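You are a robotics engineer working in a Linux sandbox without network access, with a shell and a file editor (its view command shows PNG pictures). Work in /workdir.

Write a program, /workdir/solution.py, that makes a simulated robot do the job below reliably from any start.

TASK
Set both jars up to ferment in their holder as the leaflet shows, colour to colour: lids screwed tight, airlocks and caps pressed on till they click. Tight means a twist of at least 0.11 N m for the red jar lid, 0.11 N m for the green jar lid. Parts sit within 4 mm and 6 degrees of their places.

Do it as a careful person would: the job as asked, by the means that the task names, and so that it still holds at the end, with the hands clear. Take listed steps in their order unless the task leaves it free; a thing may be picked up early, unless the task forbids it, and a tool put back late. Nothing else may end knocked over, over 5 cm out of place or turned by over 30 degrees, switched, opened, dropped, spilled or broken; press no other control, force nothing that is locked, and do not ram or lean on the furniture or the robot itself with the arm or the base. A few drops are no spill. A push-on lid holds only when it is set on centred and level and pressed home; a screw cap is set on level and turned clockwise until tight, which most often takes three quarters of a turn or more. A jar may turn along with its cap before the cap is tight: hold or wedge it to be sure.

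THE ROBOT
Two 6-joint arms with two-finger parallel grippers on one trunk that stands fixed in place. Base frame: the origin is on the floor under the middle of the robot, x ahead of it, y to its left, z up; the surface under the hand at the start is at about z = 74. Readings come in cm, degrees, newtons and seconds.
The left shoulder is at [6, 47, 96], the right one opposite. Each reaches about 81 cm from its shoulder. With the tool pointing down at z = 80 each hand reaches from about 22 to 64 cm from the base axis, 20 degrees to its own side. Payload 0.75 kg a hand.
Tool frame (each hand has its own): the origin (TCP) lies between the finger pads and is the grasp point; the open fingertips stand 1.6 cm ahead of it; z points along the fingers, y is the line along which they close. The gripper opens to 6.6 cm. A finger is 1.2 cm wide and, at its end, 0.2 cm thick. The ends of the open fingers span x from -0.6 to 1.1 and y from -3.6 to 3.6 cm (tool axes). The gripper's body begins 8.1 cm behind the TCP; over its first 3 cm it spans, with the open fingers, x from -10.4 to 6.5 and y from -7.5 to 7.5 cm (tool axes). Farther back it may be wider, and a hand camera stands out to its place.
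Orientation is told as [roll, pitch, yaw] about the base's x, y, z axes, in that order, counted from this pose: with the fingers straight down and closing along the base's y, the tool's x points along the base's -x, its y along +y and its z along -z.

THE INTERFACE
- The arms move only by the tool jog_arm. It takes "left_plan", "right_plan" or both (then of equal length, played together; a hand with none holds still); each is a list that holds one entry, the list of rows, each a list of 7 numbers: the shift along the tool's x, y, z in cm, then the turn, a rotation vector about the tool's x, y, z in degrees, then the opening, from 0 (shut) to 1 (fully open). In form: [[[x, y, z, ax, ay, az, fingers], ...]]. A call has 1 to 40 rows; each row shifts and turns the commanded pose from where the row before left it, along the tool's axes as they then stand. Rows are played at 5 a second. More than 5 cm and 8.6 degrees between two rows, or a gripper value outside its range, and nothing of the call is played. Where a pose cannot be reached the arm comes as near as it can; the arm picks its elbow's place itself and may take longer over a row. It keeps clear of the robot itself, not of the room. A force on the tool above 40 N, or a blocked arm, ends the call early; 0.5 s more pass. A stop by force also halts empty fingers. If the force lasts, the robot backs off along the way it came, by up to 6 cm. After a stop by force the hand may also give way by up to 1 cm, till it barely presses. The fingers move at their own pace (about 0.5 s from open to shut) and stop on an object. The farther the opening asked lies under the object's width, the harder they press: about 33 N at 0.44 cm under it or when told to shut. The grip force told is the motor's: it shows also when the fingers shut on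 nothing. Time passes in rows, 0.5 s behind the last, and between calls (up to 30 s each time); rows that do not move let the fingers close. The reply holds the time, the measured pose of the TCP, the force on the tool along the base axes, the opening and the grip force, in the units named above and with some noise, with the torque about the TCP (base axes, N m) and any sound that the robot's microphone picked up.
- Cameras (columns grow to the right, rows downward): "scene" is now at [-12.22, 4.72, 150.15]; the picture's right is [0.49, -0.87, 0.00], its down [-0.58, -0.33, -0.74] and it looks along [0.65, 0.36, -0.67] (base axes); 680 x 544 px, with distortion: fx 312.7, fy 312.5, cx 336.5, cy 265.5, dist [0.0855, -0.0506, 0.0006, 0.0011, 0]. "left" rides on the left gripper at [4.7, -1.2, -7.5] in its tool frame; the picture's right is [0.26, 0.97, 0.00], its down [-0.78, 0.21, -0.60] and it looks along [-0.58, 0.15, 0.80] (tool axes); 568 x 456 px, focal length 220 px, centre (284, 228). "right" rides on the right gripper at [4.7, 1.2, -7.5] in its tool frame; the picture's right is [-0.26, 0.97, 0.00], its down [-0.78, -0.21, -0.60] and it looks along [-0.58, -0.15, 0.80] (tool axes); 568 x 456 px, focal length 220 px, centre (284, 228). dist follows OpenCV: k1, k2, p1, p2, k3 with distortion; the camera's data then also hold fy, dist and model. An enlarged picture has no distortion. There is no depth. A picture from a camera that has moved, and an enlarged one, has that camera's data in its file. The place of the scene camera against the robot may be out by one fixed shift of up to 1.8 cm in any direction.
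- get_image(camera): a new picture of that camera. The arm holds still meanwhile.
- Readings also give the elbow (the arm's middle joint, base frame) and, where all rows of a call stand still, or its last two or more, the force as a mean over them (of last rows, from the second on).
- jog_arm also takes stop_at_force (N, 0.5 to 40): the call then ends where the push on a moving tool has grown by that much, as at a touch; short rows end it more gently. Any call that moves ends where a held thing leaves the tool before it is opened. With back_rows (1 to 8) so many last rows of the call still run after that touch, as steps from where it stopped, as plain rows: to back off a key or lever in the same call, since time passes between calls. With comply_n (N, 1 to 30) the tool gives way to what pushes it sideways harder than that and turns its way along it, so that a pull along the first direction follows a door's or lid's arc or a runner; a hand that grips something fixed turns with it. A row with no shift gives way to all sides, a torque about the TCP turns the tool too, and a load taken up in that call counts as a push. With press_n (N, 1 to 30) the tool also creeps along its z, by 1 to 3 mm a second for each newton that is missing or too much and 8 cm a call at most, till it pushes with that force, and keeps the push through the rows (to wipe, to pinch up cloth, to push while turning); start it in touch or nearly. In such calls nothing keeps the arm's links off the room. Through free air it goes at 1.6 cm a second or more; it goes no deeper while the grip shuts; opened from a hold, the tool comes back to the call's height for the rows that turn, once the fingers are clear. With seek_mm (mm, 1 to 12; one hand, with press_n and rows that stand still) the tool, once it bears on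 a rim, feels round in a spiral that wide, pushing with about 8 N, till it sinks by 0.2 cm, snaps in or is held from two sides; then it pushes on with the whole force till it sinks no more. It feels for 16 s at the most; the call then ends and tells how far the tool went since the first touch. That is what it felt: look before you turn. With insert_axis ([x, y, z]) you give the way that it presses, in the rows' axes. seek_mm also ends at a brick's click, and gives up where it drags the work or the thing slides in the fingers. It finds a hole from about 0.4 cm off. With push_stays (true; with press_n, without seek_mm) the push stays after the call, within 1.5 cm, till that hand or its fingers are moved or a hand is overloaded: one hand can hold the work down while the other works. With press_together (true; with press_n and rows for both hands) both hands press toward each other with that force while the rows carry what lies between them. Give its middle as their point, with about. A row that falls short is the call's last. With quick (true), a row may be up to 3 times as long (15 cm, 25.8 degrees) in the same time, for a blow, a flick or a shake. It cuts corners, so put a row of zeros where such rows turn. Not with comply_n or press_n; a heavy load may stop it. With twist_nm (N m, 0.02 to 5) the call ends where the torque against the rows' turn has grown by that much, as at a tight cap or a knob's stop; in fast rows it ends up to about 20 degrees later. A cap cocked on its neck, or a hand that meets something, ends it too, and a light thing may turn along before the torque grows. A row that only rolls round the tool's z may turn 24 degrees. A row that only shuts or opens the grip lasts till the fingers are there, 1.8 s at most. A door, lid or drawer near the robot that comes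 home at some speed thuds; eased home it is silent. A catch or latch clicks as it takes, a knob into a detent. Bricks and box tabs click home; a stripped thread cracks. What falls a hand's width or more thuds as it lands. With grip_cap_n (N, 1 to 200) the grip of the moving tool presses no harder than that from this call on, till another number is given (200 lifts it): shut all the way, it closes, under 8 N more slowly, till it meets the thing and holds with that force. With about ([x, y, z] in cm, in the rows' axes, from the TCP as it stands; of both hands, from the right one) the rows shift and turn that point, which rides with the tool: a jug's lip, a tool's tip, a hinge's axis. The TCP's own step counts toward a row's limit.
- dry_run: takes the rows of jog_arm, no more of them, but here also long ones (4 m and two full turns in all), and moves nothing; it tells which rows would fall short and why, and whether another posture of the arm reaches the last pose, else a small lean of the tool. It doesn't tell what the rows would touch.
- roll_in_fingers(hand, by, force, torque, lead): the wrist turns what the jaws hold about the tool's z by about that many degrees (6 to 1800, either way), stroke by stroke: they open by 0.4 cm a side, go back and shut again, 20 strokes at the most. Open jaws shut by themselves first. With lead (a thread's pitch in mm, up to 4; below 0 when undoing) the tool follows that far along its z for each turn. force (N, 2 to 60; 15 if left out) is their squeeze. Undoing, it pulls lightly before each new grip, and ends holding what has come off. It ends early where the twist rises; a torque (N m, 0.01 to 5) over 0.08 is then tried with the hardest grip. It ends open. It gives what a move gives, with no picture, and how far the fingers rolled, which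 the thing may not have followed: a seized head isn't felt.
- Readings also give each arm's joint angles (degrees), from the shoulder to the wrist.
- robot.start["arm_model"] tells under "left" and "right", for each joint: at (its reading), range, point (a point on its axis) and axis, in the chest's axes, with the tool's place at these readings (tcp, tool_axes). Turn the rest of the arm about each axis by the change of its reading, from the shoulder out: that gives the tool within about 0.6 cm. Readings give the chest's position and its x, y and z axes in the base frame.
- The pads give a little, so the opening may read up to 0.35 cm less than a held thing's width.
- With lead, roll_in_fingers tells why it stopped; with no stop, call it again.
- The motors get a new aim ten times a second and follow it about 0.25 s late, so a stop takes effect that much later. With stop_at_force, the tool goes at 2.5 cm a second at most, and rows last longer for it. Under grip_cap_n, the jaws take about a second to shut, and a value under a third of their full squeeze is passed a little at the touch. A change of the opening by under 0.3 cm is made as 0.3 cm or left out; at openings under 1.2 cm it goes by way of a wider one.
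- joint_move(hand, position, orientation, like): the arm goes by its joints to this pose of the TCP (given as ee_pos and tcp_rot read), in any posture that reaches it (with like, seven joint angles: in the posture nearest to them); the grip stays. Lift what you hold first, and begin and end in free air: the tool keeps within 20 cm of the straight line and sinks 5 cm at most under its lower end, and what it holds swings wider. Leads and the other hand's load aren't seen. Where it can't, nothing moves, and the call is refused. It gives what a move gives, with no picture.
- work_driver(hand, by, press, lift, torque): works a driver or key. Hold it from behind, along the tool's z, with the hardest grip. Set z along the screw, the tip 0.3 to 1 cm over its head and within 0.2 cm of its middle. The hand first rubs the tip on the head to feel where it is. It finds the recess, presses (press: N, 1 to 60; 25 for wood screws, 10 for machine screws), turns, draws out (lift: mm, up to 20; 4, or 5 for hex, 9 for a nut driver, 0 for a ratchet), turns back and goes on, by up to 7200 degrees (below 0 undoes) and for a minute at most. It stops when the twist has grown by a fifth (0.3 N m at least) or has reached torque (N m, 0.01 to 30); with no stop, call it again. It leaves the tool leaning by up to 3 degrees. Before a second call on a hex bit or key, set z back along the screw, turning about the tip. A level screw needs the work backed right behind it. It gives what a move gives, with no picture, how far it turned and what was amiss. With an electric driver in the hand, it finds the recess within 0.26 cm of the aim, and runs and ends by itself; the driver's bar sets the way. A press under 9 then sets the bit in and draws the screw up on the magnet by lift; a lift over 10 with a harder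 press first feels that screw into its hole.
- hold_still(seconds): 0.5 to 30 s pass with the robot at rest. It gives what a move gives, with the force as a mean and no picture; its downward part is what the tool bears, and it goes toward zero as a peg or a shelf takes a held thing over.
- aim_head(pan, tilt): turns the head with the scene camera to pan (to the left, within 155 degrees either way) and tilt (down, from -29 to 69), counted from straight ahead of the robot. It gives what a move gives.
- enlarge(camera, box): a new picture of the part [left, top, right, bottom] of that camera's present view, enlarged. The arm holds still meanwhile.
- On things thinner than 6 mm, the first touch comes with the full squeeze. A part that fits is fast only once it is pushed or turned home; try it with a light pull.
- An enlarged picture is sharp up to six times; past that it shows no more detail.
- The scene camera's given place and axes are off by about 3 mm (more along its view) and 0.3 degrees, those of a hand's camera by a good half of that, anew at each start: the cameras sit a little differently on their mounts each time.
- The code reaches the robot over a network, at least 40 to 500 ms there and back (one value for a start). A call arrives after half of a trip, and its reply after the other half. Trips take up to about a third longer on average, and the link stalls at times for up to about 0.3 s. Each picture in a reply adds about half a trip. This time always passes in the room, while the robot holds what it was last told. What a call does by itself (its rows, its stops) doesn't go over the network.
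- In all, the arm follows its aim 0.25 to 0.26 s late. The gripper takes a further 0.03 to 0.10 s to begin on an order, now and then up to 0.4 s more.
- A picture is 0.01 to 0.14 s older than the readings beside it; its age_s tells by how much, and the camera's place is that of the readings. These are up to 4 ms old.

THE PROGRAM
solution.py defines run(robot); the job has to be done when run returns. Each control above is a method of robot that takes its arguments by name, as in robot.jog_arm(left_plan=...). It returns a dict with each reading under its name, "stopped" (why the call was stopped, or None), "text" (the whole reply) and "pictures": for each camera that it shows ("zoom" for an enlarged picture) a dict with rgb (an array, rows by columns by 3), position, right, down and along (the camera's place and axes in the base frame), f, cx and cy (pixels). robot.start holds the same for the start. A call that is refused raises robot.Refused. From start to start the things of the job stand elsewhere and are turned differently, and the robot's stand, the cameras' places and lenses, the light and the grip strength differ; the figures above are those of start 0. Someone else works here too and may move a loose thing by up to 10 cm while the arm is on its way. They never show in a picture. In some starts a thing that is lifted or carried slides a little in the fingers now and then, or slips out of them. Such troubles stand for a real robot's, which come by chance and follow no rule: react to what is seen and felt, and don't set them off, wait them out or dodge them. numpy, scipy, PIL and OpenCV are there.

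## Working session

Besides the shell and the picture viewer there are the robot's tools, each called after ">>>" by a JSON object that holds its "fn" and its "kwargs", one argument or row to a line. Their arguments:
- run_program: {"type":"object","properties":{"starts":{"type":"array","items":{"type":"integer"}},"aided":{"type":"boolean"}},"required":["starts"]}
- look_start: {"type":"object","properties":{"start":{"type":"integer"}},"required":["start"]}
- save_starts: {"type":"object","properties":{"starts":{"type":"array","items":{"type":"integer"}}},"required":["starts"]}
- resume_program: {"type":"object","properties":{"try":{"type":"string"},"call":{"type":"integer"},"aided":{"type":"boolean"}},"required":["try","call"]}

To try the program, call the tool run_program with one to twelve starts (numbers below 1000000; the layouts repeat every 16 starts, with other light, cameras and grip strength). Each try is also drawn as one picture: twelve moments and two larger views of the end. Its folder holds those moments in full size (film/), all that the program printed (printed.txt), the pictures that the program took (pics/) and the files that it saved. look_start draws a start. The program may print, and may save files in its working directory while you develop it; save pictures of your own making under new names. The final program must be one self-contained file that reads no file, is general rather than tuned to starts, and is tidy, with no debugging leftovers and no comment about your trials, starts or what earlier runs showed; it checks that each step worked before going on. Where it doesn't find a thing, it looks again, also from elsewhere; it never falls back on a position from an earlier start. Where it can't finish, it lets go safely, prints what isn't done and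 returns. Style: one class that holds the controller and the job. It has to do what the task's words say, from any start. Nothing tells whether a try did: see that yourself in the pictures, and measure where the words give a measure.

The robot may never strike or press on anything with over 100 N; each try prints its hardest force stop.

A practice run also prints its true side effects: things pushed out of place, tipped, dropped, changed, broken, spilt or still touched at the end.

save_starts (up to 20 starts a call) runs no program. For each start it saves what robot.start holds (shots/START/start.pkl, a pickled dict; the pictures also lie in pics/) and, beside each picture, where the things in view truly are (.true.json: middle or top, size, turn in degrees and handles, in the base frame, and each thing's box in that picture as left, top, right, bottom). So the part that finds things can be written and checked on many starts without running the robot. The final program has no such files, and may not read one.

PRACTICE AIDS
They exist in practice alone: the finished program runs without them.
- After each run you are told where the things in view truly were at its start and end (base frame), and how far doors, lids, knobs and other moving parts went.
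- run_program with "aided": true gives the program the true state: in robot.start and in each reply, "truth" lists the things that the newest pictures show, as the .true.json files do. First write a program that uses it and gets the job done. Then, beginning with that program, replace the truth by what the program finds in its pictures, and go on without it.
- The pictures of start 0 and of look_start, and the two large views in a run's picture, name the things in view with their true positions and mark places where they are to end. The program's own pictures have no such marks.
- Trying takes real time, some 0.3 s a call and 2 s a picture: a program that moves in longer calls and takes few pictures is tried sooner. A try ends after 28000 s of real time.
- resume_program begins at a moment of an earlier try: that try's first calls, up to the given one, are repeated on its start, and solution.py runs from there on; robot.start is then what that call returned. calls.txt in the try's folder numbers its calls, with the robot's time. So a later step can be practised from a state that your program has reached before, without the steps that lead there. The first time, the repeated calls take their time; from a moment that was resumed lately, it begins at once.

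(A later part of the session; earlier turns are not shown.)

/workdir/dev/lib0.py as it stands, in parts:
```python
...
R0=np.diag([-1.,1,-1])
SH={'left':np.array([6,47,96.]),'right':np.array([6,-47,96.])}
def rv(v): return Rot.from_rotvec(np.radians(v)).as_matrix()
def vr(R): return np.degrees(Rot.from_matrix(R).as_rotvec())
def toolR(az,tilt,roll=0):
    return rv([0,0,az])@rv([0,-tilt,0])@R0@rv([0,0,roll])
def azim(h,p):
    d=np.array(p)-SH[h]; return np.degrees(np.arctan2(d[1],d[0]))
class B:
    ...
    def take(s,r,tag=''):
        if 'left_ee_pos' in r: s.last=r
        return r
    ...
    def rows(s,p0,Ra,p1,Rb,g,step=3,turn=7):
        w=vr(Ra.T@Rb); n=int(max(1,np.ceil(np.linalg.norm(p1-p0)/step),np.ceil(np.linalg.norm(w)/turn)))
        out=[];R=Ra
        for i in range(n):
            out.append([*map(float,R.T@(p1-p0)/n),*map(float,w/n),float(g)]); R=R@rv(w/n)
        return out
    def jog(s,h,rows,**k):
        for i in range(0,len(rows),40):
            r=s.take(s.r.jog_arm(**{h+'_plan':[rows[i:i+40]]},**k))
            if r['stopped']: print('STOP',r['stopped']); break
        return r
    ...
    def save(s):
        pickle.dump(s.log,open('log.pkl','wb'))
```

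```bash
cd /workdir; cut -c1-700 runs/004_start0/printed.txt | head -75; ls runs/004_start0 
```

```text
['stopped', 'text', 'time_s', 'left_ee_pos', 'left_tcp_rot', 'left_ft_force', 'left_torque', 'left_opening', 'left_finger_force', 'left_joint angles', 'left_elbow', 'right_ee_pos', 'right_tcp_rot', 'right_ft_force', 'right_torque', 'right_opening', 'right_finger_force', 'right_joint angles', 'right_elbow', 'chest position', 'chest axes', 'head pan, tilt', 'truth', 'pictures', 'arm_model']
[{'name': 'jar holder', 'centre': [44.5, 27.3, 75.5], 'size': [21.0, 10.0, 3.0], 'yaw': -4.0, 'tilt': 0, 'foot_top_z': [74.0, 77.0]}, {'name': 'beet jar', 'centre': [51.8, 39.1, 79.7], 'size': [5.9, 5.9, 11.5], 'yaw': -13.0, 'tilt': 0, 'foot_top_z': [74.0, 85.5]}, {'name': 'glass weight', 'centre': [32.9, 43.2, 75.4], 'size': [4.1, 4.1, 2.9], 'yaw': 143.0, 'tilt': 0, 'foot_top_z': [74.0, 76.9]}, {'name': 'airlock float', 'centre': [38.7, 13.2, 75.6], 'size': [2.0, 2.0, 3.2], 'yaw': 77.0, 'tilt': 0, 'foot_top_z': [74.0, 77.2]}, {'name': 'bean jar', 'centre': [56.4, 54.3, 79.7], 'size': [5.9, 5.9, 11.5], 'yaw': 40.0, 'tilt': 0, 'foot_top_z': [74.0, 85.5]}, {'name': 'glass weight', 'centre': [4
 t 0.0 p [ 36.69  44.39 104.72] rot [0.1, 0.6, 0.0] F [0.0, 0.1, 0.3] T [0.02, -0.02, 0.0] op 6.6 0.0 q [4.9, -9.3, 0.0, 102.9, 0.0, 87.0, 4.8]
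time_s: 1.0
left_ee_pos: [36.68, 44.39, 104.72]
left_tcp_rot: [0.1, 0.6, 0.0]
left_ft_force: [-1.2, -0.6, 0.0]
left_mean force: [-0.97, -0.25, -0.98]
left_torque: [0.02, -0.16, 0.0]
left_opening: 6.6
left_finger_force: 0.0
left_joint angles: [4.9, -9.3, 0.0, 102.9, 0.0, 87.0, 4.8]
left_elbow: [7.03, 46.91, 126.6]
right_ee_pos: [35.32, -2.1, 95.74]
right_tcp_rot: [-0.8, 0.4, 0.0]
right_ft_force: [0.6, 1.6, 0.1]
right_mean force: [0.75, 0.86, 0.55]
right_torque: [0.0, 0.01, 0.0]
right_opening: 6.6
right_finger_force: 0.0
right_joint angles: [56.9, 40.4, 0.0, 48.2, -0.1, 92.3, 56.8]
right_elbow: [19.09, -26.9, 115.0]
left joints allow a turn about the tool's z of: [180.0, -170.0]
chest position: [0.02, -0.01, 96.01]
chest axes: [[1.0, 0.0, 0.0], [0.0, 1.0, 0.0], [0.0, 0.0, 1.0]]
head pan, tilt: [29.2, 41.9] ['stopped', 'text', 'time_s', 'left_ee_pos', 'left_tcp_rot', 'left_ft_force', 'left_mean force', 'left_torque', 'left_opening', 'left_finger_force', 'left_joint angles', 'left_elbow', 'right_ee_pos', 'right_tcp_rot', 'right_ft_force', 'right_mean force', 'right_torque', 'right_opening', 'right_finger_force', 'right_joint angles', 'right_elbow', "left joints allow a turn about the tool's z of", 'chest position', 'chest axes', 'head pan, tilt', 'truth', 'pictures'] []
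zero t 2.2 p [ 36.67  44.4  104.73] rot [0.1, 0.6, 0.0] F [-0.4, 0.2, -1.3] T [0.05, -0.14, 0.0] op 6.6 0.0 q [4.9, -9.3, 0.0, 102.9, 0.0, 87.1, 4.8]
zero t 3.3 p [ 36.67  44.4  104.73] rot [0.1, 0.6, 0.0] F [-0.1, -0.3, -0.4] T [0.03, -0.12, 0.01] op 6.6 0.1 q [4.9, -9.3, 0.0, 102.9, 0.0, 87.1, 4.8]
zero t 4.5 p [ 36.67  44.4  104.73] rot [0.1, 0.6, 0.0] F [-0.5, 1.3, -1.0] T [0.01, -0.09, -0.01] op 6.6 0.1 q [4.9, -9.3, 0.0, 102.8, 0.0, 87.1, 4.8]
[0, 0, 1] t 5.7 p [ 36.67  44.39 104.07] rot [0.1, 0.4, 0.0] F [1.7, 0.2, 1.6] T [0.06, 0.09, 0.02] op 6.6 0.0 q [4.9, -9.3, 0.0, 104.1, 0.0, 85.6, 4.8]
[0, 0, 1] t 6.8 p [ 36.59  44.42 103.1 ] rot [0.1, 0.4, 0.0] F [0.9, -0.5, 1.9] T [0.04, 0.14, 0.01] op 6.6 0.0 q [4.9, -9.2, 0.0, 105.9, 0.0, 83.7, 4.8]
[0, 0, -1] t 8.0 p [ 36.53  44.41 103.57] rot [0.1, 0.7, 0.0] F [-3.4, 0.6, -2.7] T [0.01, -0.14, 0.04] op 6.6 0.0 q [4.9, -9.2, 0.0, 105.1, 0.0, 85.0, 4.8]
[0, 0, -1] t 9.3 p [ 36.49  44.42 104.43] rot [0.1, 1.0, 0.0] F [-2.2, 0.3, -2.8] T [0.04, -0.17, 0.01] op 6.6 0.0 q [4.8, -9.2, 0.0, 103.4, 0.0, 87.0, 4.8]
[0, 1, 0] t 10.5 p [ 36.58  45.29 104.5 ] rot [0.1, 1.0, -0.1] F [-1.8, -0.4, -1.4] T [0.02, -0.14, 0.02] op 6.6 0.1 q [3.2, -9.3, 0.0, 103.3, 0.0, 87.0, 3.1]
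[0, 1, 0] t 11.6 p [ 36.62  46.24 104.51] rot [0.0, 1.0, -0.1] F [-0.9, -0.1, -0.8] T [-0.04, -0.12, 0.01] op 6.6 0.2 q [1.5, -9.3, 0.0, 103.2, 0.0, 87.1, 1.3]
[0, -1, 0] t 12.9 p [ 36.61  45.49 104.53] rot [0.1, 1.0, 0.0] F [-0.5, 0.3, -1.0] T [0.04, -0.03, 0.0] op 6.6 0.0 q [2.8, -9.3, 0.0, 103.2, 0.0, 87.1, 2.7]
[0, -1, 0] t 14.1 p [ 36.53  44.49 104.54] rot [0.1, 0.9, 0.0] F [-2.1, -0.1, -1.5] T [0.03, -0.04, 0.0] op 6.6 0.1 q [4.7, -9.3, 0.0, 103.2, 0.0, 87.1, 4.6]
[1, 0, 0] t 15.2 p [ 35.99  44.4  104.38] rot [0.1, 1.3, 0.0] F [3.7, 0.1, 1.4] T [0.01, -0.05, -0.05] op 6.6 0.0 q [4.9, -10.1, 0.0, 104.3, 0.0, 87.1, 4.8]
[-1, 0, 0] t 16.4 p [ 36.44  44.39 104.78] rot [0.0, 0.5, -0.1] F [-3.3, -0.1, -2.6] T [-0.01, -0.09, -0.03] op 6.6 0.1 q [4.9, -9.7, 0.0, 103.2, 0.0, 87.1, 4.8]
[0, 0.1, 0] t 17.6 p [ 36.52  44.43 104.76] rot [0.0, 0.6, -0.1] F [-3.8, -0.3, -2.6] T [0.03, -0.12, 0.01] op 6.6 0.0 q [4.8, -9.6, 0.0, 103.1, 0.0, 87.1, 4.7]
[0, 0.1, 0] t 18.8 p [ 36.55  44.53 104.78] rot [0.0, 0.6, -0.1] F [-2.3, 0.0, -1.6] T [0.02, -0.07, 0.04] op 6.6 0.0 q [4.6, -9.5, 0.0, 103.0, 0.0, 87.1, 4.5]
[0, 0.1, 0] t 20.0 p [ 36.57  44.6  104.78] rot [0.0, 0.5, -0.1] F [-2.7, 0.4, -1.4] T [-0.01, -0.07, 0.03] op 6.6 0.1 q [4.5, -9.5, 0.0, 103.0, 0.0, 87.1, 4.3]
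[0, 0.1, 0] t 21.1 p [ 36.61  44.77 104.8 ] rot [0.0, 0.5, -0.1] F [-1.3, -0.7, -1.3] T [0.01, -0.09, 0.01] op 6.6 0.1 q [4.2, -9.5, 0.0, 103.0, 0.0, 87.1, 4.1]
[0, -0.1, 0] t 22.3 p [ 36.61  44.78 104.81] rot [0.0, 0.5, -0.1] F [-1.6, 0.4, -1.8] T [0.02, -0.08, -0.01] op 6.6 0.1 q [4.2, -9.5, 0.0, 102.9, 0.0, 87.1, 4.1]
[0, -0.1, 0] t 23.5 p [ 36.6   44.68 104.81] rot [0.0, 0.5, -0.1] F [-2.1, 0.4, -0.7] T [0.0, -0.07, 0.0] op 6.6 0.1 q [4.3, -9.5, 0.0, 102.9, 0.0, 87.2, 4.2]
[0, -0.1, 0] t 24.7 p [ 36.59  44.64 104.84] rot [0.0, 0.5, -0.1] F [-1.6, 0.8, -0.7] T [0.01, -0.09, -0.05] op 6.6 0.1 q [4.4, -9.5, 0.0, 102.9, 0.0, 87.2, 4.3]
[0, -0.1, 0] t 25.9 p [ 36.58  44.52 104.83] rot [0.0, 0.5, -0.1] F [-2.8, 0.8, -1.6] T [0.01, -0.08, -0.01] op 6.6 0.1 q [4.6, -9.5, 0.0, 102.9, 0.0, 87.2, 4.5]
[0, 0, 0.1] t 27.1 p [ 36.59  44.51 104.84] rot [0.0, 0.5, -0.1] F [-1.2, 0.3, 1.0] T [0.0, 0.14, 0.02] op 6.6 0.1 q [4.7, -9.5, 0.0, 102.8, 0.0, 87.2, 4.5]
[0, 0, 0.1] t 28.3 p [ 36.6   44.51 104.82] rot [0.0, 0.5, -0.1] F [-1.3, 0.5, -0.1] T [0.03, 0.15, -0.03] op 6.6 0.0 q [4.7, -9.5, 0.0, 102.8, 0.0, 87.2, 4.5]
[0, 0, 0.1] t 29.4 p [ 36.65  44.49 104.8 ] rot [0.0, 0.4, -0.1] F [1.2, 0.5, 3.3] T [0.02, 0.12, 0.01] op 6.6 0.2 q [4.7, -9.4, 0.0, 102.9, 0.0, 87.0, 4.6]
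[0, 0, -0.1] t 30.6 p [ 36.65  44.48 104.77] rot [0.0, 0.4, -0.1] F [-0.4, 0.0, 0.4] T [-0.01, 0.04, 0.0] op 6.6 0.1 q [4.7, -9.4, 0.0, 102.9, 0.0, 86.9, 4.6]
[0, 0, -0.1] t 31.9 p [ 36.64  44.48 104.75] rot [0.0, 0.4, -0.1] F [-0.4, -0.4, 0.7] T [0.0, -0.07, -0.01] op 6.6 0.1 q [4.7, -9.4, 0.0, 103.0, 0.0, 86.9, 4.6]
[0, 0, -0.1] t 33.0 p [ 36.64  44.47 104.75] rot [0.0, 0.4, -0.1] F [-1.5, 0.3, -1.1] T [-0.01, -0.14, 0.02] op 6.6 0.1 q [4.7, -9.4, 0.0, 103.0, 0.0, 86.9, 4.6]
still t 36.0 p [ 36.64  44.46 104.76] rot [0.0, 0.4, -0.1] F [-1.3, 0.0, -0.8] T [0.0, -0.13, -0.03] op 6.6 0.1 q [4.7, -9.4, 0.0, 102.9, 0.0, 87.0, 4.6]
taken ['stopped', 'text', 'taken', 'truth', 'pictures'] [{'name': 'jar holder', 'centre': [44.5, 27.3, 75.5], 'size': [21.0, 10.0, 3.0], 'yaw': -4.0, 'tilt': 0, 'foot_top_z': [74.0, 77.0]}, {'name': 'beet jar', 'centre': [51.8, 39.1, 79.7], 'size': [5.9, 5.9, 11.5], 'yaw': -13.0, 'tilt': 0, 'foot_top_z': [74.0, 85.5]}, {'name': 'glass weight', 'centre': [32.9, 43.2, 75.4], 'size': [4.1, 4.1, 2.9], 'yaw': 143.0, 'tilt': 0, 'foot_top_z': [74.0, 76.9]}, {'name': 'airlock float', 'centre': [38.7, 13.2, 75.6], 'size': [2.0, 2.0, 3.2], 'yaw': 77.0, 'tilt': 0, 'foot_top_z': [74.0, 77.2]}, {'name': 'bean jar', 'centre': [56.4, 54.3, 79.7], 'size': [5.9, 5.9, 11.5], 'yaw': 40.0, 'tilt': 0, 'foot_top_
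 t 39.8 p [ 35.16 -29.71  99.73] rot [-0.4, 0.9, 0.1] F [4.9, 3.4, 1.1] T [0.01, -0.11, -0.03] op 6.6 0.1 q [30.6, -1.9, 0.0, 104.3, 0.2, 78.6, 30.4]
[36, 44, 95] 0 0 t 41.6 p [36.22 43.98 95.55] rot [0.2, -0.4, -5.1] F [1.2, -0.6, 2.1] T [0.0, 0.14, 0.03] op 6.6 0.0 q [5.8, -6.9, 0.0, 118.3, -0.2, 68.2, 0.7]
  err [ 0.22 -0.02  0.55] [ 0.16 -0.42  0.61]
[40, 35, 95] 0 0 t 44.1 p [39.56 35.28 94.45] rot [-0.1, 0.2, -19.5] F [-3.9, 2.1, -1.5] T [0.0, -0.1, -0.01] op 6.6 0.0 q [19.2, 3.5, 0.0, 108.4, 0.2, 68.4, -0.4]
  err [-0.44  0.28 -0.55] [-0.03  0.22 -0.06]
[45, 25, 95] 0 0 t 46.5 p [44.94 24.91 94.93] rot [-0.1, 0.1, -29.4] F [-4.8, 2.6, -1.4] T [-0.07, -0.11, 0.02] op 6.6 0.0 q [29.5, 19.7, 0.0, 84.4, 0.1, 76.1, 0.1]
  err [-0.06 -0.09 -0.07] [-0.04  0.14  0.03]
[50, 20, 95] 0 0 t 48.7 p [50.   19.93 94.96] rot [0.1, 0.5, -31.7] F [-6.3, 4.6, -1.2] T [-0.08, -0.09, -0.01] op 6.6 0.0 q [31.6, 34.6, 0.0, 60.0, -0.1, 85.9, -0.1]
  err [ 0.   -0.07 -0.04] [ 0.35  0.37 -0.17]
[45, 15, 95] 0 0 t 50.9 p [45.18 14.98 93.37] rot [0.4, 1.8, -39.6] F [7.7, -5.4, -0.1] T [0.11, 0.09, 0.03] op 6.6 0.0 q [39.4, 33.6, 0.0, 64.8, -0.4, 83.5, -0.2]
  err [ 0.18 -0.02 -1.63] [ 1.45  1.13 -0.24]
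[45, 15, 95] 20 0 t 53.5 p [44.99 14.91 95.2 ] rot [0.1, -20.2, -39.5] F [4.9, -2.2, 0.1] T [0.1, 0.09, 0.01] op 6.6 0.1 q [39.5, 18.0, 0.0, 89.0, -0.2, 52.9, 0.0]
  err [-0.01 -0.09  0.2 ] [-0.05 -0.21 -0.1 ]
[45, 15, 95] 40 0 t 55.8 p [44.95 14.88 95.14] rot [-0.2, -39.9, -39.5] F [4.5, -3.7, -0.4] T [0.04, 0.07, -0.04] op 6.6 0.0 q [39.4, 10.2, 0.0, 107.6, 0.7, 22.4, -0.8]
  err [-0.05 -0.12  0.14] [-0.05  0.17 -0.26]
[55, 15, 92] 40 0 t 58.2 p [54.71 15.13 93.4 ] rot [-0.2, -42.0, -33.0] F [-4.0, 3.0, -0.5] T [-0.09, -0.1, -0.02] op 6.6 0.1 q [33.1, 24.0, 0.0, 91.1, 0.4, 22.9, -0.3]
  err [-0.29  0.13  1.4 ] [-1.22 -1.59  0.02]
[40, 20, 92] 0 0 t 61.3 p [40.48 19.96 90.81] rot [0.0, 1.1, -38.2] F [2.3, -1.4, -1.1] T [-0.05, -0.11, 0.03] op 6.6 0.1 q [38.1, 21.0, 0.0, 90.6, 0.0, 69.5, -0.1]
  err [ 0.48 -0.04 -1.19] [0.68 0.86 0.25]
[40, 20, 92] 0 60 t 64.8 p [40.02 19.87 92.17] rot [-0.1, 0.0, -98.1] F [4.4, -4.5, -1.3] T [-0.06, -0.14, -0.02] op 6.6 0.0 q [38.6, 19.0, 0.0, 91.1, 0.0, 70.1, -59.6]
calls.txt
film
film.png
log.pkl
pics
printed.txt
solution.py
```

```bash
cd /workdir; cat > dev/util.py <<'E'
import numpy as np, cv2, pickle, json, glob
from scipy.spatial.transform import Rotation as Rot
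np.set_printoptions(precision=2,suppress=True,linewidth=200)
def proj(c,P):
    P=np.atleast_2d(P)-c['position']; z=P@c['along']; x=P@c['right']/z; y=P@c['down']/z
    if c.get('dist') is not None:
        k1,k2,p1,p2,k3=c['dist']; r2=x*x+y*y; g=1+k1*r2+k2*r2*r2+k3*r2**3
        x,y=x*g+2*p1*x*y+p2*(r2+2*x*x), y*g+p1*(r2+2*y*y)+2*p2*x*y
    return np.c_[c['f']*x+c['cx'],c.get('fy',c['f'])*y+c['cy']]
def sheet(ims,cols,path='/workdir/pics/a.png',size=None,rgb=True):
    if size is None: size=ims[0].shape[1::-1]
    ims=[cv2.resize(i,size,interpolation=cv2.INTER_AREA) if i.shape[1::-1]!=tuple(size) else i for i in ims]
    while len(ims)%cols: ims.append(ims[0]*0)
    S=np.vstack([np.hstack(ims[i:i+cols]) for i in range(0,len(ims),cols)])
    cv2.imwrite(path,S[...,::-1] if rgb else S)
def load(path):
    c=json.load(open(path[:-4]+'.json')); c={k:(np.array(v) if isinstance(v,list) else v) for k,v in c.items()}
    c['rgb']=cv2.imread(path)[...,::-1].copy(); return c
E
python3 - <<'E'
import sys; sys.path.insert(0,'dev')
from util import *
L=pickle.load(open('runs/004_start0/log.pkl','rb'))
ims=[]
for i in (1,3,7,9,10,11):
    d=L[i]; im=d['pic']['rgb'].copy()
    for t in d['truth']:
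        p=np.array(t['centre']); p[2]=t['foot_top_z'][1]
        u=proj(d['pic'],p)[0]; cv2.drawMarker(im,(int(u[0]),int(u[1])),(0,255,255),0,8,1)
    ims.append(im)
sheet(ims,3)
E
```

```text
(no output)
```

View /workdir/pics/a.png

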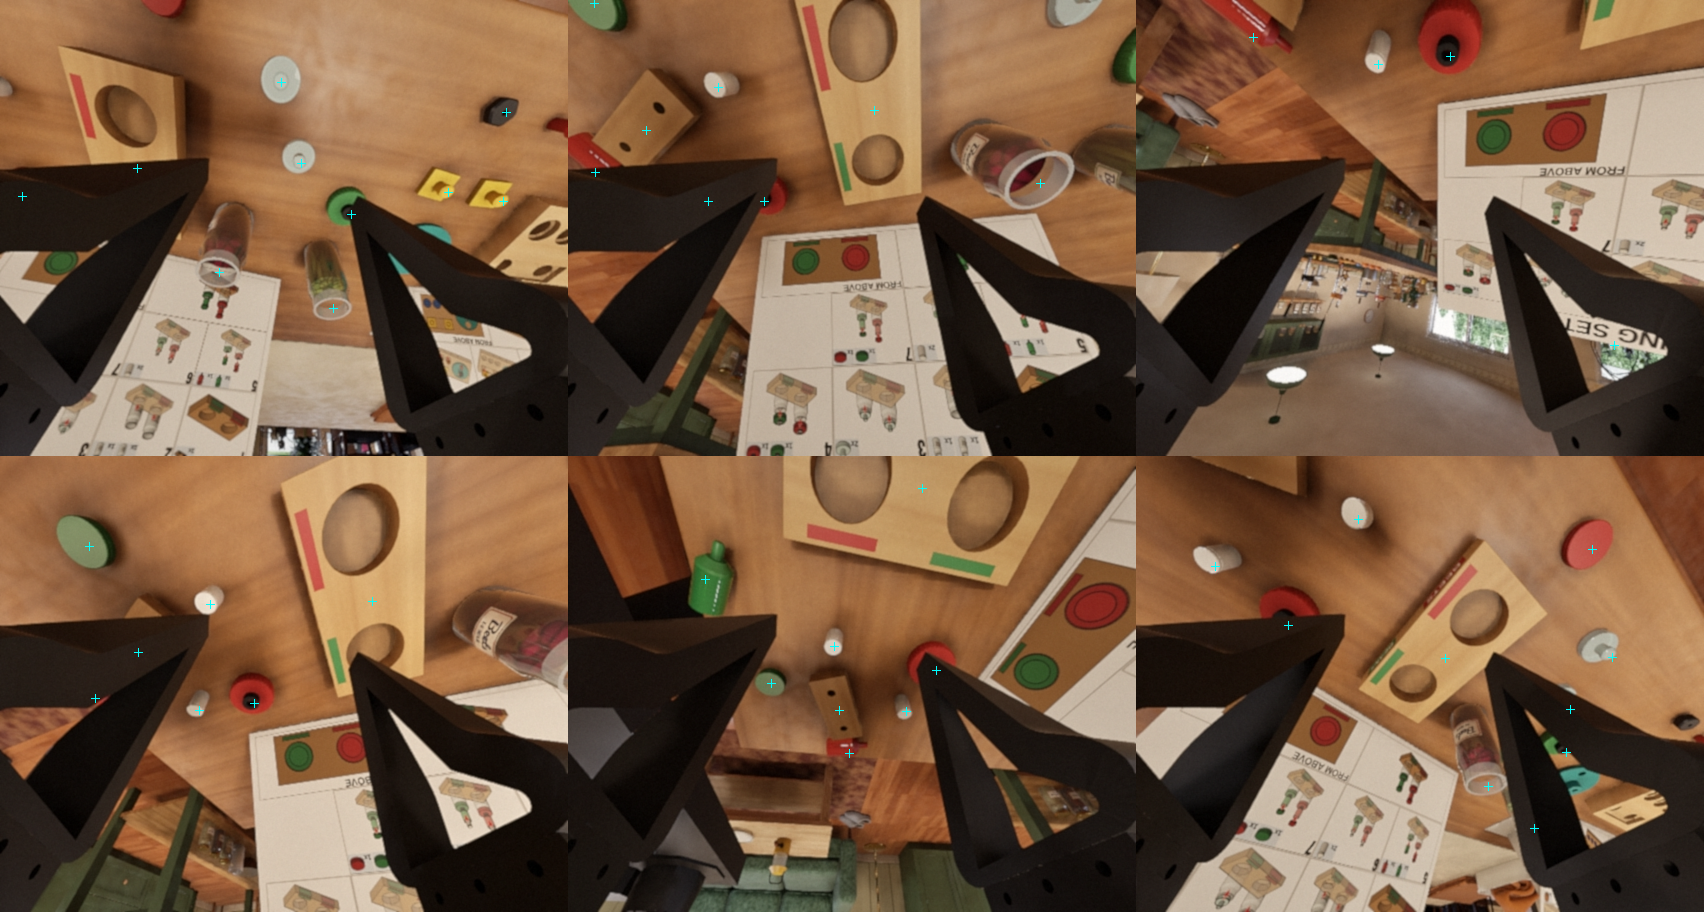

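```bash
cd /workdir; cat >> dev/lib0.py <<'E'
L1=np.hypot(30,6); L2=30.; L3=20.; A0=np.degrees(np.arctan2(30,6))
def fk(q,h):
    # q: az, j2, j4, j5, j6, j7 (az = azimuth of the arm's plane)
    e=A0-q[1]; f=e-(q[2]-(90-A0))
    Rz=rv([0,0,q[0]])
    el=SH[h]+Rz@rv([0,-e,0])@[L1,0,0]
    Rf=Rz@rv([0,-f,0]); w=el+Rf@[L2,0,0]
    R5=Rf@rv([-q[3],0,0]); R6=R5@rv([0,q[4],0]); R7=R6@rv([-q[5],0,0])
    R=R7@rv([0,-90,0])@R0
    p=w+R[:,2]*L3
    ax=[np.array([0,0,1.]),Rz[:,1],Rz[:,1],-Rf[:,0],R5[:,1],-R6[:,0]]
    pt=[SH[h],SH[h],el,w,w,w]
    J=np.array([np.r_[np.cross(a,p-o)*np.pi/180,a] for a,o in zip(ax,pt)]).T
    return p,R,J,el
def ik(p,R,h):
    w=p-R[:,2]*L3-SH[h]; az=np.degrees(np.arctan2(w[1],w[0])); r=np.hypot(w[0],w[1]); d=np.hypot(r,w[2])
    c=(d*d-L1*L1-L2*L2)/(2*L1*L2)
    if c>1: return None
    b=np.arccos(c); e=np.degrees(np.arctan2(w[2],r)+np.arctan2(L2*np.sin(b),L1+L2*c)); b=np.degrees(b)
    Rf=rv([0,0,az])@rv([0,-(e-b),0])
    a=Rot.from_matrix(Rf.T@R@R0.T@rv([0,90,0])).as_euler('XYX',degrees=True)
    return np.array([az,A0-e,b+90-A0,-a[0],a[1],-a[2]])
def qread(d,h):
    q=np.array(d[h+'_joint angles'])[[0,1,3,4,5,6]]
    if h=='left': q[0]=-q[0]
    return q
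E
python3 - <<'E'
import sys; sys.path.insert(0,'dev')
from lib0 import *
L=pickle.load(open('runs/004_start0/log.pkl','rb'))
def pose(d,h): return np.array(d[h+'_ee_pos']),Rot.from_euler('xyz',d[h+'_tcp_rot'],degrees=True).as_matrix()@R0
b=B.__new__(B)
for d in L[:15]:
    p,R=pose(d,'left'); q=qread(d,'left'); pf,Rf,J,el=fk(q,'left')
    print(q,pf-p,vr(Rf@R.T),ik(p,R,'left')-q, el-d['left_elbow'])
d=L[3];p,R=pose(d,'right'); q=qread(d,'right'); pf,Rf,J,el=fk(q,'right'); print(q,pf-p,vr(Rf@R.T),ik(p,R,'right')-q)
# reconstruct the command
st=pickle.load(open('shots/0/start.pkl','rb'))
pc,Rc=pose(st,'left')
T=(([36,44,95],0,0),([40,35,95],0,0),([45,25,95],0,0),([50,20,95],0,0),([45,15,95],0,0),([45,15,95],20,0),([45,15,95],40,0),([55,15,92],40,0),([40,20,92],0,0),([40,20,92],0,60),([40,20,92],0,-60),([40,20,92],0,0),([30,35,92],0,0),([36,44,95],0,0))
for i,(p,t,ro) in enumerate(T):
    p0,Ra=pose(L[i],'left')
    for r in b.rows(p0,Ra,np.array(p,float),toolR(azim('left',p),t,ro),1):
        pc=pc+Rc@r[:3]; Rc=Rc@rv(r[3:6])
    d=L[i+1]; pm,Rm=pose(d,'left'); qm=ik(pm,Rm,'left'); J=fk(qm,'left')[2].copy(); J[:3]*=180/np.pi/100
    print('cmd-meas',pc-pm,'dq',ik(pc,Rc,'left')-qm,'tau',-J.T@np.r_[d['left_ft_force'],d['left_torque']], 'move',qm-ik(p0,Ra,'left'))
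E
```

```text
[ -4.7  -9.4 102.9   0.   87.    4.6] [ 0.05  0.02 -0.01] [ 0.04  0.1  -0.  ] [-0.02 -0.15  0.13  0.03 -0.08  0.02] [ 0.02  0.02 -0.03]
[ -5.8  -6.9 118.3  -0.2  68.2   0.7] [0.05 0.01 0.01] [-0.02 -0.   -0.07] [-0.04 -0.09  0.11 -0.02 -0.02  0.12] [ 0.03 -0.03  0.  ]
[-19.2   3.5 108.4   0.2  68.4  -0.4] [-0.01 -0.03 -0.06] [-0.05  0.12 -0.03] [ 0.01 -0.11  0.01 -0.09 -0.    0.06] [ 0.08 -0.09 -0.01]
[-29.5  19.7  84.4   0.1  76.1   0.1] [ 0.02  0.01 -0.02] [0.05 0.09 0.02] [-0.02 -0.11  0.14  0.   -0.13 -0.  ] [0.02 0.02 0.01]
[-31.6  34.6  60.   -0.1  85.9  -0.1] [ 0.06  0.01 -0.08] [-0.    0.   -0.01] [-0.04 -0.12  0.06 -0.    0.06  0.05] [ 0.02 -0.02 -0.02]
[-39.4  33.6  64.8  -0.4  83.5  -0.2] [ 0.02  0.   -0.07] [ 0.06  0.09 -0.05] [-0.02 -0.14  0.1  -0.01 -0.06  0.06] [ 0.   -0.02 -0.05]
[-39.5  18.   89.   -0.2  52.9   0. ] [ 0.04 -0.01 -0.08] [ 0.14  0.02 -0.09] [ 0.01 -0.17  0.14  0.08 -0.06  0.07] [ 0.04 -0.03 -0.01]
[-39.4  10.2 107.6   0.7  22.4  -0.8] [ 0.06 -0.04 -0.03] [ 0.1   0.05 -0.06] [-0.01 -0.17  0.22 -0.02 -0.15  0.1 ] [ 0.08 -0.03 -0.05]
[-33.1  24.   91.1   0.4  22.9  -0.3] [ 0.04  0.02 -0.02] [-0.01  0.01 -0.02] [-0.07 -0.06  0.05 -0.17  0.01  0.21] [ 0.01  0.04 -0.01]
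[-38.1  21.   90.6   0.   69.5  -0.1] [ 0.04 -0.02  0.01] [-0.  0.  0.] [-0.01 -0.07  0.13 -0.   -0.06  0.01] [ 0.06  0.01 -0.05]
[-38.6  19.   91.1   0.   70.1 -59.6] [ 0.01 -0.04 -0.07] [ 0.11  0.06 -0.1 ] [ 0.05 -0.17  0.12  0.05 -0.07  0.03] [ 0.07 -0.03  0.01]
[-38.5  18.5  91.8   0.   69.9  59.5] [ 0.03 -0.04  0.02] [-0.03 -0.01 -0.1 ] [ 0.01 -0.06  0.12 -0.02 -0.04  0.09] [-0.01  0.02  0.05]
[-38.5  18.5  91.9   0.   69.8   0.6] [ 0.01 -0.03 -0.06] [ 0.06  0.08 -0.1 ] [ 0.02 -0.15  0.11  0.   -0.06  0.08] [-0.02 -0.09 -0.04]
[-26.1  -9.6 128.4   0.6  60.5  -1.5] [ 0.04  0.   -0.01] [-0.01 -0.01 -0.  ] [-0.04 -0.06  0.04 -0.01  0.03  0.05] [ 0.02  0.01 -0.03]
[ -5.5  -8.4 120.8   0.7  66.9  -0.9] [ 0.02 -0.02 -0.04] [-0.03  0.09 -0.13] [ 0.02 -0.13  0.04 -0.04 -0.01  0.12] [ 0.04 -0.05  0.07]
[ 30.4  -2.2 104.8   0.2  78.6  30.3] [ 0.1  -0.09 -0.  ] [ 0.74  0.47 60.73] [ -0.01  -0.11   0.12  -0.42  -0.06 -60.64]
cmd-meas [-0.2  -0.03 -0.59] dq [-0.02  0.46  0.72  0.14 -0.57 -0.54] tau [ 0.12  0.5   0.84 -0.11  0.11 -0.03] move [ -1.12   2.56  15.38  -0.25 -18.74  -3.79]
cmd-meas [ 0.15 -0.35 -0.07] dq [-0.36  0.72 -0.78  0.18  0.42 -0.16] tau [-0.24 -0.51 -1.68  0.17 -0.78  0.01] move [-13.35  10.38 -10.     0.33   0.22  -1.17]
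cmd-meas [ 0.13 -0.3  -0.03] dq [-0.19  0.67 -0.97  0.13  0.53 -0.32] tau [ 0.03 -0.55 -1.77 -0.03 -0.96 -0.02] move [-10.33  16.2  -23.88  -0.     7.58   0.44]
cmd-meas [ 0.09 -0.27 -0.01] dq [-0.11  0.31 -0.52  0.24 -0.07 -0.22] tau [-0.31 -0.58 -1.98  0.1  -1.43  0.01] move [ -2.12  14.89 -24.47  -0.2    9.99  -0.15]
cmd-meas [-0.12 -0.22  1.64] dq [-0.04 -2.07  0.36  0.61 -0.4  -0.11] tau [-0.38  0.06  2.11  0.17  1.74 -0.03] move [-7.78 -1.02  4.84 -0.31 -2.52 -0.08]
cmd-meas [-0.14 -0.08  1.43] dq [ 0.09 -1.88  0.45  0.86 -0.48 -0.34] tau [-0.72 -0.04  1.33  0.24  0.85 -0.  ] move [ -0.08 -15.63  24.24   0.29 -30.6    0.2 ]
cmd-meas [-0.09  0.03  1.29] dq [ 0.08 -1.75  0.67  0.81 -0.92 -0.24] tau [ 0.04 -0.23  1.47  0.    0.76  0.02] move [  0.09  -7.8   18.69   0.81 -30.58  -0.77]
cmd-meas [ 0.27 -0.14  0.1 ] dq [ 0.17  0.46 -0.99  1.    0.61 -0.44] tau [-0.17 -0.29 -1.45  0.02 -0.68  0.  ] move [  6.24  13.92 -16.67  -0.45   0.66   0.61]
cmd-meas [-0.24 -0.18  1.35] dq [-0.09 -1.74 -0.04  0.67  0.69 -0.13] tau [-0.17 -0.23  0.65  0.07  0.66 -0.03] move [-4.94 -3.01 -0.42 -0.23 46.53 -0.01]
cmd-meas [-0.27 -0.02  1.17] dq [ 0.01 -1.83  0.43  0.6   0.22 -0.56] tau [ 0.36 -0.18  1.67 -0.1   1.4   0.02] move [ -0.44  -2.1    0.49   0.06   0.59 -59.48]
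cmd-meas [-0.11 -0.13  1.05] dq [ 0.05 -1.56  0.26  0.62 -0.1  -0.16] tau [-0.28 -0.15  1.32  0.09  0.95  0.02] move [  0.06  -0.39   0.7   -0.07  -0.18 119.16]
cmd-meas [ 0.05 -0.23  0.91] dq [ 0.07 -1.19 -0.01  0.63 -0.3  -0.84] tau [-0.21 -0.54  0.03  0.07  0.25  0.  ] move [  0.01  -0.1    0.09   0.02  -0.11 -58.91]
cmd-meas [-0.33  0.1   0.26] dq [ 0.15 -1.31  0.78  0.44 -0.11 -0.18] tau [-0.02  0.11  1.29  0.06  0.76  0.02] move [ 12.34 -28.01  36.43   0.59  -9.21  -2.13]
cmd-meas [0.26 0.17 0.03] dq [ 0.37  0.62 -0.73 -0.02  0.43  0.12] tau [ 0.1  -0.2  -1.19 -0.07 -0.54  0.  ] move [20.66  1.14 -7.6   0.07  6.36  0.67]
```

```bash
cd /workdir; python3 - <<'E'
s=open('dev/lib0.py').read()
s=s.replace("    if h=='left': q[0]=-q[0]\n","    if h=='left': q[0]=-q[0]\n")
s+='''
class C(B):
    def __init__(s,robot):
        super().__init__(robot); s.cmd={h:s.pose(h) for h in SH}
    def q(s,h): return ik(*s.pose(h),h)
    def qc(s,h): return ik(*s.cmd[h],h)
    def to(s,h,p,R=None,step=3,turn=7,**k):
        p0,Ra=s.cmd[h]; R=Ra if R is None else R; p=np.array(p,float)
        s.cmd[h]=(p,R)
        return s.jog(h,s.rows(p0,Ra,p,R,s.open[h],step,turn),**k)
    def jm(s,h,p,R):
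        e=Rot.from_matrix(R@R0).as_euler('xyz',degrees=True)
        r=s.take(s.r.joint_move(hand=h,position=[*map(float,p)],orientation=[*map(float,e)])); s.cmd[h]=(np.array(p,float),R); return r
    def rec(s,h,tag):
        d={k:v for k,v in s.last.items() if k not in('pictures','arm_model')}; d['tag']=tag; d['cmd']=s.cmd[h]; d['h']=h; s.log.append(d)
'''
open('dev/lib0.py','w').write(s)
E
cat dev/lib0.py > solution.py; cat >> solution.py <<'E'
def run(robot):
    b=C(robot); h='left'
    b.to('right',[35,-30,100])
    for k,(p,t) in enumerate((([30,30,92],0),([42,20,95],0),([50,12,92],0),([55,12,92],35),([40,10,82],20),([58,6,92],40))):
        R=toolR(azim(h,p),t)
        b.to(h,b.cmd[h][0]*[1,1,0]+[0,0,97]); b.to(h,[p[0],p[1],97],R)
        r=b.jm(h,p,R)
        if k==0: print(r['text'])
        q0=ik(np.array(p,float),R,h); b.rec(h,(k,0))
        print(q0,b.q(h)-q0)
        for a in list(np.arange(.4,2.5,.4))+list(np.arange(2.0,-2.5,-.4))+list(np.arange(-2,2.5,.4))+[0]:
            pp,RR,_,_=fk(q0+a*np.array([.4,1,-1,.6,.6,.6]),h)
            b.to(h,pp,RR); b.rec(h,(k,a))
    b.save()
E
```

```text
(no output)
```

>>> {"fn": "run_program", "kwargs": {
  "starts": [0,1]
}}

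```text
start 0: the program ran to its end; ended at 256 s after 205 calls; force stops 0; side effects: none; picture: runs/005_start0/film.png
truly, at the start (base frame, cm): jar holder middle [44.5, 27.3, 75.5], turned -4.0 degrees; beet jar middle [51.8, 39.1, 79.7], turned -13.0 degrees; glass weight middle [32.9, 43.2, 75.4], turned 143.0 degrees; airlock float middle [38.7, 13.2, 75.6], turned 77.0 degrees; bean jar middle [56.4, 54.3, 79.7], turned 40.0 degrees; glass weight middle [40.5, 46.8, 75.4], turned 112.0 degrees; airlock float middle [49.3, 4.3, 75.6], turned -167.0 degrees; red jar lid middle [51.3, 11.2, 75.4], turned -27.0 degrees; red airlock middle [42.4, -5.7, 75.6], turned -78.0 degrees; red airlock cap middle [28.0, 31.7, 74.6], turned 139.0 degrees; green jar lid middle [46.5, 55.3, 75.4], turned 165.0 degrees; green airlock middle [26.2, 18.7, 75.6], turned 67.0 degrees; green airlock cap middle [30.4, 5.5, 74.6], turned 119.0 degrees; drying block middle [40.1, 2.3, 75.0], turned -71.0 degrees; square slider middle [41.0, 66.5, 75.5], turned -96.0 degrees; hub nut middle [31.5, 68.0, 74.8], turned 0.0 degrees
truly, at the end (base frame, cm): jar holder middle [44.5, 27.3, 75.5], turned -4.0 degrees; beet jar middle [51.8, 39.1, 79.7], turned -13.0 degrees; glass weight middle [32.9, 43.2, 75.4], turned 143.0 degrees; airlock float middle [38.7, 13.2, 75.6], turned 77.0 degrees; bean jar middle [56.4, 54.3, 79.7], turned 40.0 degrees; glass weight middle [40.5, 46.8, 75.4], turned 112.0 degrees; airlock float middle [49.3, 4.3, 75.6], turned -167.0 degrees; red jar lid middle [51.3, 11.2, 75.4], turned -27.0 degrees; red airlock middle [42.4, -5.7, 75.6], turned -78.0 degrees; red airlock cap middle [28.0, 31.7, 74.6], turned 139.0 degrees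; green jar lid middle [46.5, 55.3, 75.4], turned 165.0 degrees; green airlock middle [26.2, 18.7, 75.6], turned 67.0 degrees; green airlock cap middle [30.4, 5.5, 74.6], turned 119.0 degrees; drying block middle [40.1, 2.3, 75.0], turned -71.0 degrees; leaflet middle [71.0, 26.3, 87.3], turned -98.0 degrees
time_s: 7.9
left_ee_pos: [29.96, 30.09, 92.11]
left_tcp_rot: [0.2, 0.1, -35.2]
left_ft_force: [0.0, -0.2, 2.2]
left_torque: [0.06, 0.12, 0.01]
left_opening: 6.6
left_finger_force: 0.0
left_joint angles: [35.3, -5.5, 0.0, 124.1, -0.2, 61.6, 0.3]
left_elbow: [8.49, 45.21, 126.38]
right_ee_pos: [35.06, -29.84, 99.63]
right_tcp_rot: [-0.5, 0.9, 0.0]
right_ft_force: [2.6, 2.2, 0.1]
right_torque: [0.07, -0.05, 0.01]
right_opening: 6.6
right_finger_force: 0.1
right_joint angles: [30.5, -2.1, 0.0, 104.8, 0.1, 78.3, 30.5]
right_elbow: [10.18, -44.5, 126.22]
chest position: [0.02, -0.01, 96.01]
chest axes: [[1.0, 0.0, 0.0], [0.0, 1.0, 0.0], [0.0, 0.0, 1.0]]
head pan, tilt: [29.2, 41.9]
[-35.31  -5.47 124.23  -0.    61.24   0.  ] [-0.04 -0.2  -0.02 -0.23  0.32  0.26]
[-36.87  19.93  83.88  -0.    76.2    0.  ] [ 0.02  0.24 -0.16 -0.2   0.42  0.3 ]
[-38.5   47.69  41.85  -0.    90.46  -0.  ] [-0.04  2.88 -0.03 -0.09  0.15  0.14]
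[-35.54  30.91  79.12   0.    34.97  -0.  ] [-0.04  0.33 -0.02  0.12  0.29 -0.19]
[-47.42  29.04  99.08  -0.    31.87   0.  ] [-0.06  0.2  -0.08 -0.11  0.48  0.27]
[-38.25  41.18  62.92   0.    35.9   -0.  ] [-0.04  0.45 -0.16  0.05  0.61 -0.2 ]

start 1: the program ran to its end; ended at 218 s after 205 calls; force stops 0; side effects: none; picture: runs/005_start1/film.png
truly, at the start (base frame, cm): jar holder middle [55.6, 6.2, 75.5], turned 3.0 degrees; beet jar middle [60.5, 46.4, 79.7], turned -37.0 degrees; glass weight middle [64.1, 33.9, 75.4], turned 110.0 degrees; airlock float middle [53.7, 15.5, 75.6], turned 106.0 degrees; bean jar middle [43.4, 38.8, 79.7], turned 8.0 degrees; glass weight middle [45.1, 16.3, 75.4], turned 154.0 degrees; airlock float middle [40.1, -16.4, 75.6], turned -61.0 degrees; red jar lid middle [45.2, 27.7, 75.4], turned 169.0 degrees; red airlock middle [34.2, 14.7, 75.6], turned 159.0 degrees; red airlock cap middle [56.0, -16.4, 74.6], turned -140.0 degrees; green jar lid middle [62.1, 22.2, 75.4], turned -3.0 degrees; green airlock middle [56.8, -4.6, 75.6], turned -96.0 degrees; green airlock cap middle [47.5, -6.9, 74.6], turned -36.0 degrees; drying block middle [63.0, -7.5, 75.0], turned -90.0 degrees
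truly, at the end (base frame, cm): jar holder middle [55.6, 6.2, 75.5], turned 3.0 degrees; beet jar middle [60.5, 46.4, 79.7], turned -37.0 degrees; glass weight middle [64.1, 33.9, 75.4], turned 110.0 degrees; airlock float middle [53.7, 15.5, 75.6], turned 106.0 degrees; bean jar middle [43.4, 38.8, 79.7], turned 8.0 degrees; glass weight middle [45.1, 16.3, 75.4], turned 154.0 degrees; airlock float middle [40.1, -16.4, 75.6], turned -61.0 degrees; red jar lid middle [45.2, 27.7, 75.4], turned 169.0 degrees; red airlock middle [34.2, 14.7, 75.6], turned 159.0 degrees; red airlock cap middle [56.0, -16.4, 74.6], turned -140.0 degrees; green jar lid middle [62.1, 22.2, 75.4], turned -3.0 degrees; green airlock middle [56.8, -4.6, 75.6], turned -96.0 degrees; green airlock cap middle [47.5, -6.9, 74.6], turned -36.0 degrees; drying block middle [63.0, -7.5, 75.0], turned -90.0 degrees; leaflet middle [83.8, 6.3, 87.3], turned -83.0 degrees
time_s: 6.7
left_ee_pos: [29.97, 29.96, 92.1]
left_tcp_rot: [-0.2, 0.0, -35.2]
left_ft_force: [-0.5, 0.3, 2.3]
left_torque: [0.06, 0.09, 0.03]
left_opening: 6.6
left_finger_force: 0.0
left_joint angles: [35.3, -5.5, 0.0, 124.0, 0.2, 61.5, -0.1]
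left_elbow: [8.5, 45.2, 126.42]
right_ee_pos: [35.08, -29.92, 99.74]
right_tcp_rot: [-0.4, 1.2, 0.0]
right_ft_force: [2.5, 0.2, 0.1]
right_torque: [0.01, 0.02, -0.02]
right_opening: 6.6
right_finger_force: 0.0
right_joint angles: [30.3, -2.1, 0.0, 104.5, 0.2, 78.8, 30.1]
right_elbow: [10.2, -44.52, 126.21]
chest position: [-0.01, 0.01, 95.99]
chest axes: [[1.0, 0.0, 0.0], [0.0, 1.0, 0.0], [0.0, 0.0, 1.0]]
head pan, tilt: [12.7, 53.2]
[-35.31  -5.47 124.23  -0.    61.24   0.  ] [ 0.04 -0.1  -0.11  0.23  0.21 -0.04]
[-36.87  19.93  83.88  -0.    76.2    0.  ] [ 0.08  0.08  0.03  0.   -0.01  0.19]
[-38.5   47.69  41.85  -0.    90.46  -0.  ] [ 0.12  3.2  -0.44  0.    0.54  0.08]
[-35.54  30.91  79.12   0.    34.97  -0.  ] [-0.12  0.33 -0.24 -0.13  0.61  0.07]
[-47.42  29.04  99.08  -0.    31.87   0.  ] [ 0.14  0.2  -0.2  -0.05  0.5  -0.16]
[-38.25  41.18  62.92   0.    35.9   -0.  ] [-0.12  0.38 -0.26 -0.1   0.68 -0.09]
```

```bash
cd /workdir; cat >> dev/util.py <<'E'
class Plot:
    def __init__(s,w,h,xl,yl,title=''):
        s.im=np.full((h,w,3),255,np.uint8); s.xl,s.yl,s.w,s.h=xl,yl,w,h
        s.line([xl[0],xl[1]],[0,0],(200,200,200),0); s.line([0,0],yl,(200,200,200),0)
        cv2.putText(s.im,f'{title} x{xl} y{yl}',(2,12),0,.4,(0,0,0))
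    def line(s,x,y,c=(0,0,255),dot=2,join=True):
        P=np.c_[(np.array(x)-s.xl[0])/(s.xl[1]-s.xl[0])*s.w,(s.yl[1]-np.array(y))/(s.yl[1]-s.yl[0])*s.h].astype(np.int32)
        if join: cv2.polylines(s.im,[P],False,c,1,cv2.LINE_AA)
        if dot:
            for p in P: cv2.circle(s.im,tuple(map(int,p)),dot,c,-1)
E
python3 - <<'E'
import sys; sys.path.insert(0,'dev')
from lib0 import *
from util import *
def pose(d,h): return np.array(d[h+'_ee_pos']),Rot.from_euler('xyz',d[h+'_tcp_rot'],degrees=True).as_matrix()@R0
ims=[]
LL=[pickle.load(open(f'runs/005_start{s}/log.pkl','rb')) for s in (0,1)]
for k in range(6):
    for j in range(6):
        pl=Plot(260,200,(-2.6,2.6),(-2,2),f'k{k} j{j}')
        for L,c in zip(LL,((255,0,0),(0,0,255))):
            D=[d for d in L if d['tag'][0]==k]
            qc=np.array([ik(*d['cmd'],'left') for d in D]); qm=np.array([ik(*pose(d,'left'),'left') for d in D])
            pl.line(qc[:,j]-qc[0,j],qm[:,j]-qc[:,j],c,1)
        ims.append(pl.im)
sheet(ims,6)
E
```

```text
(no output)
```

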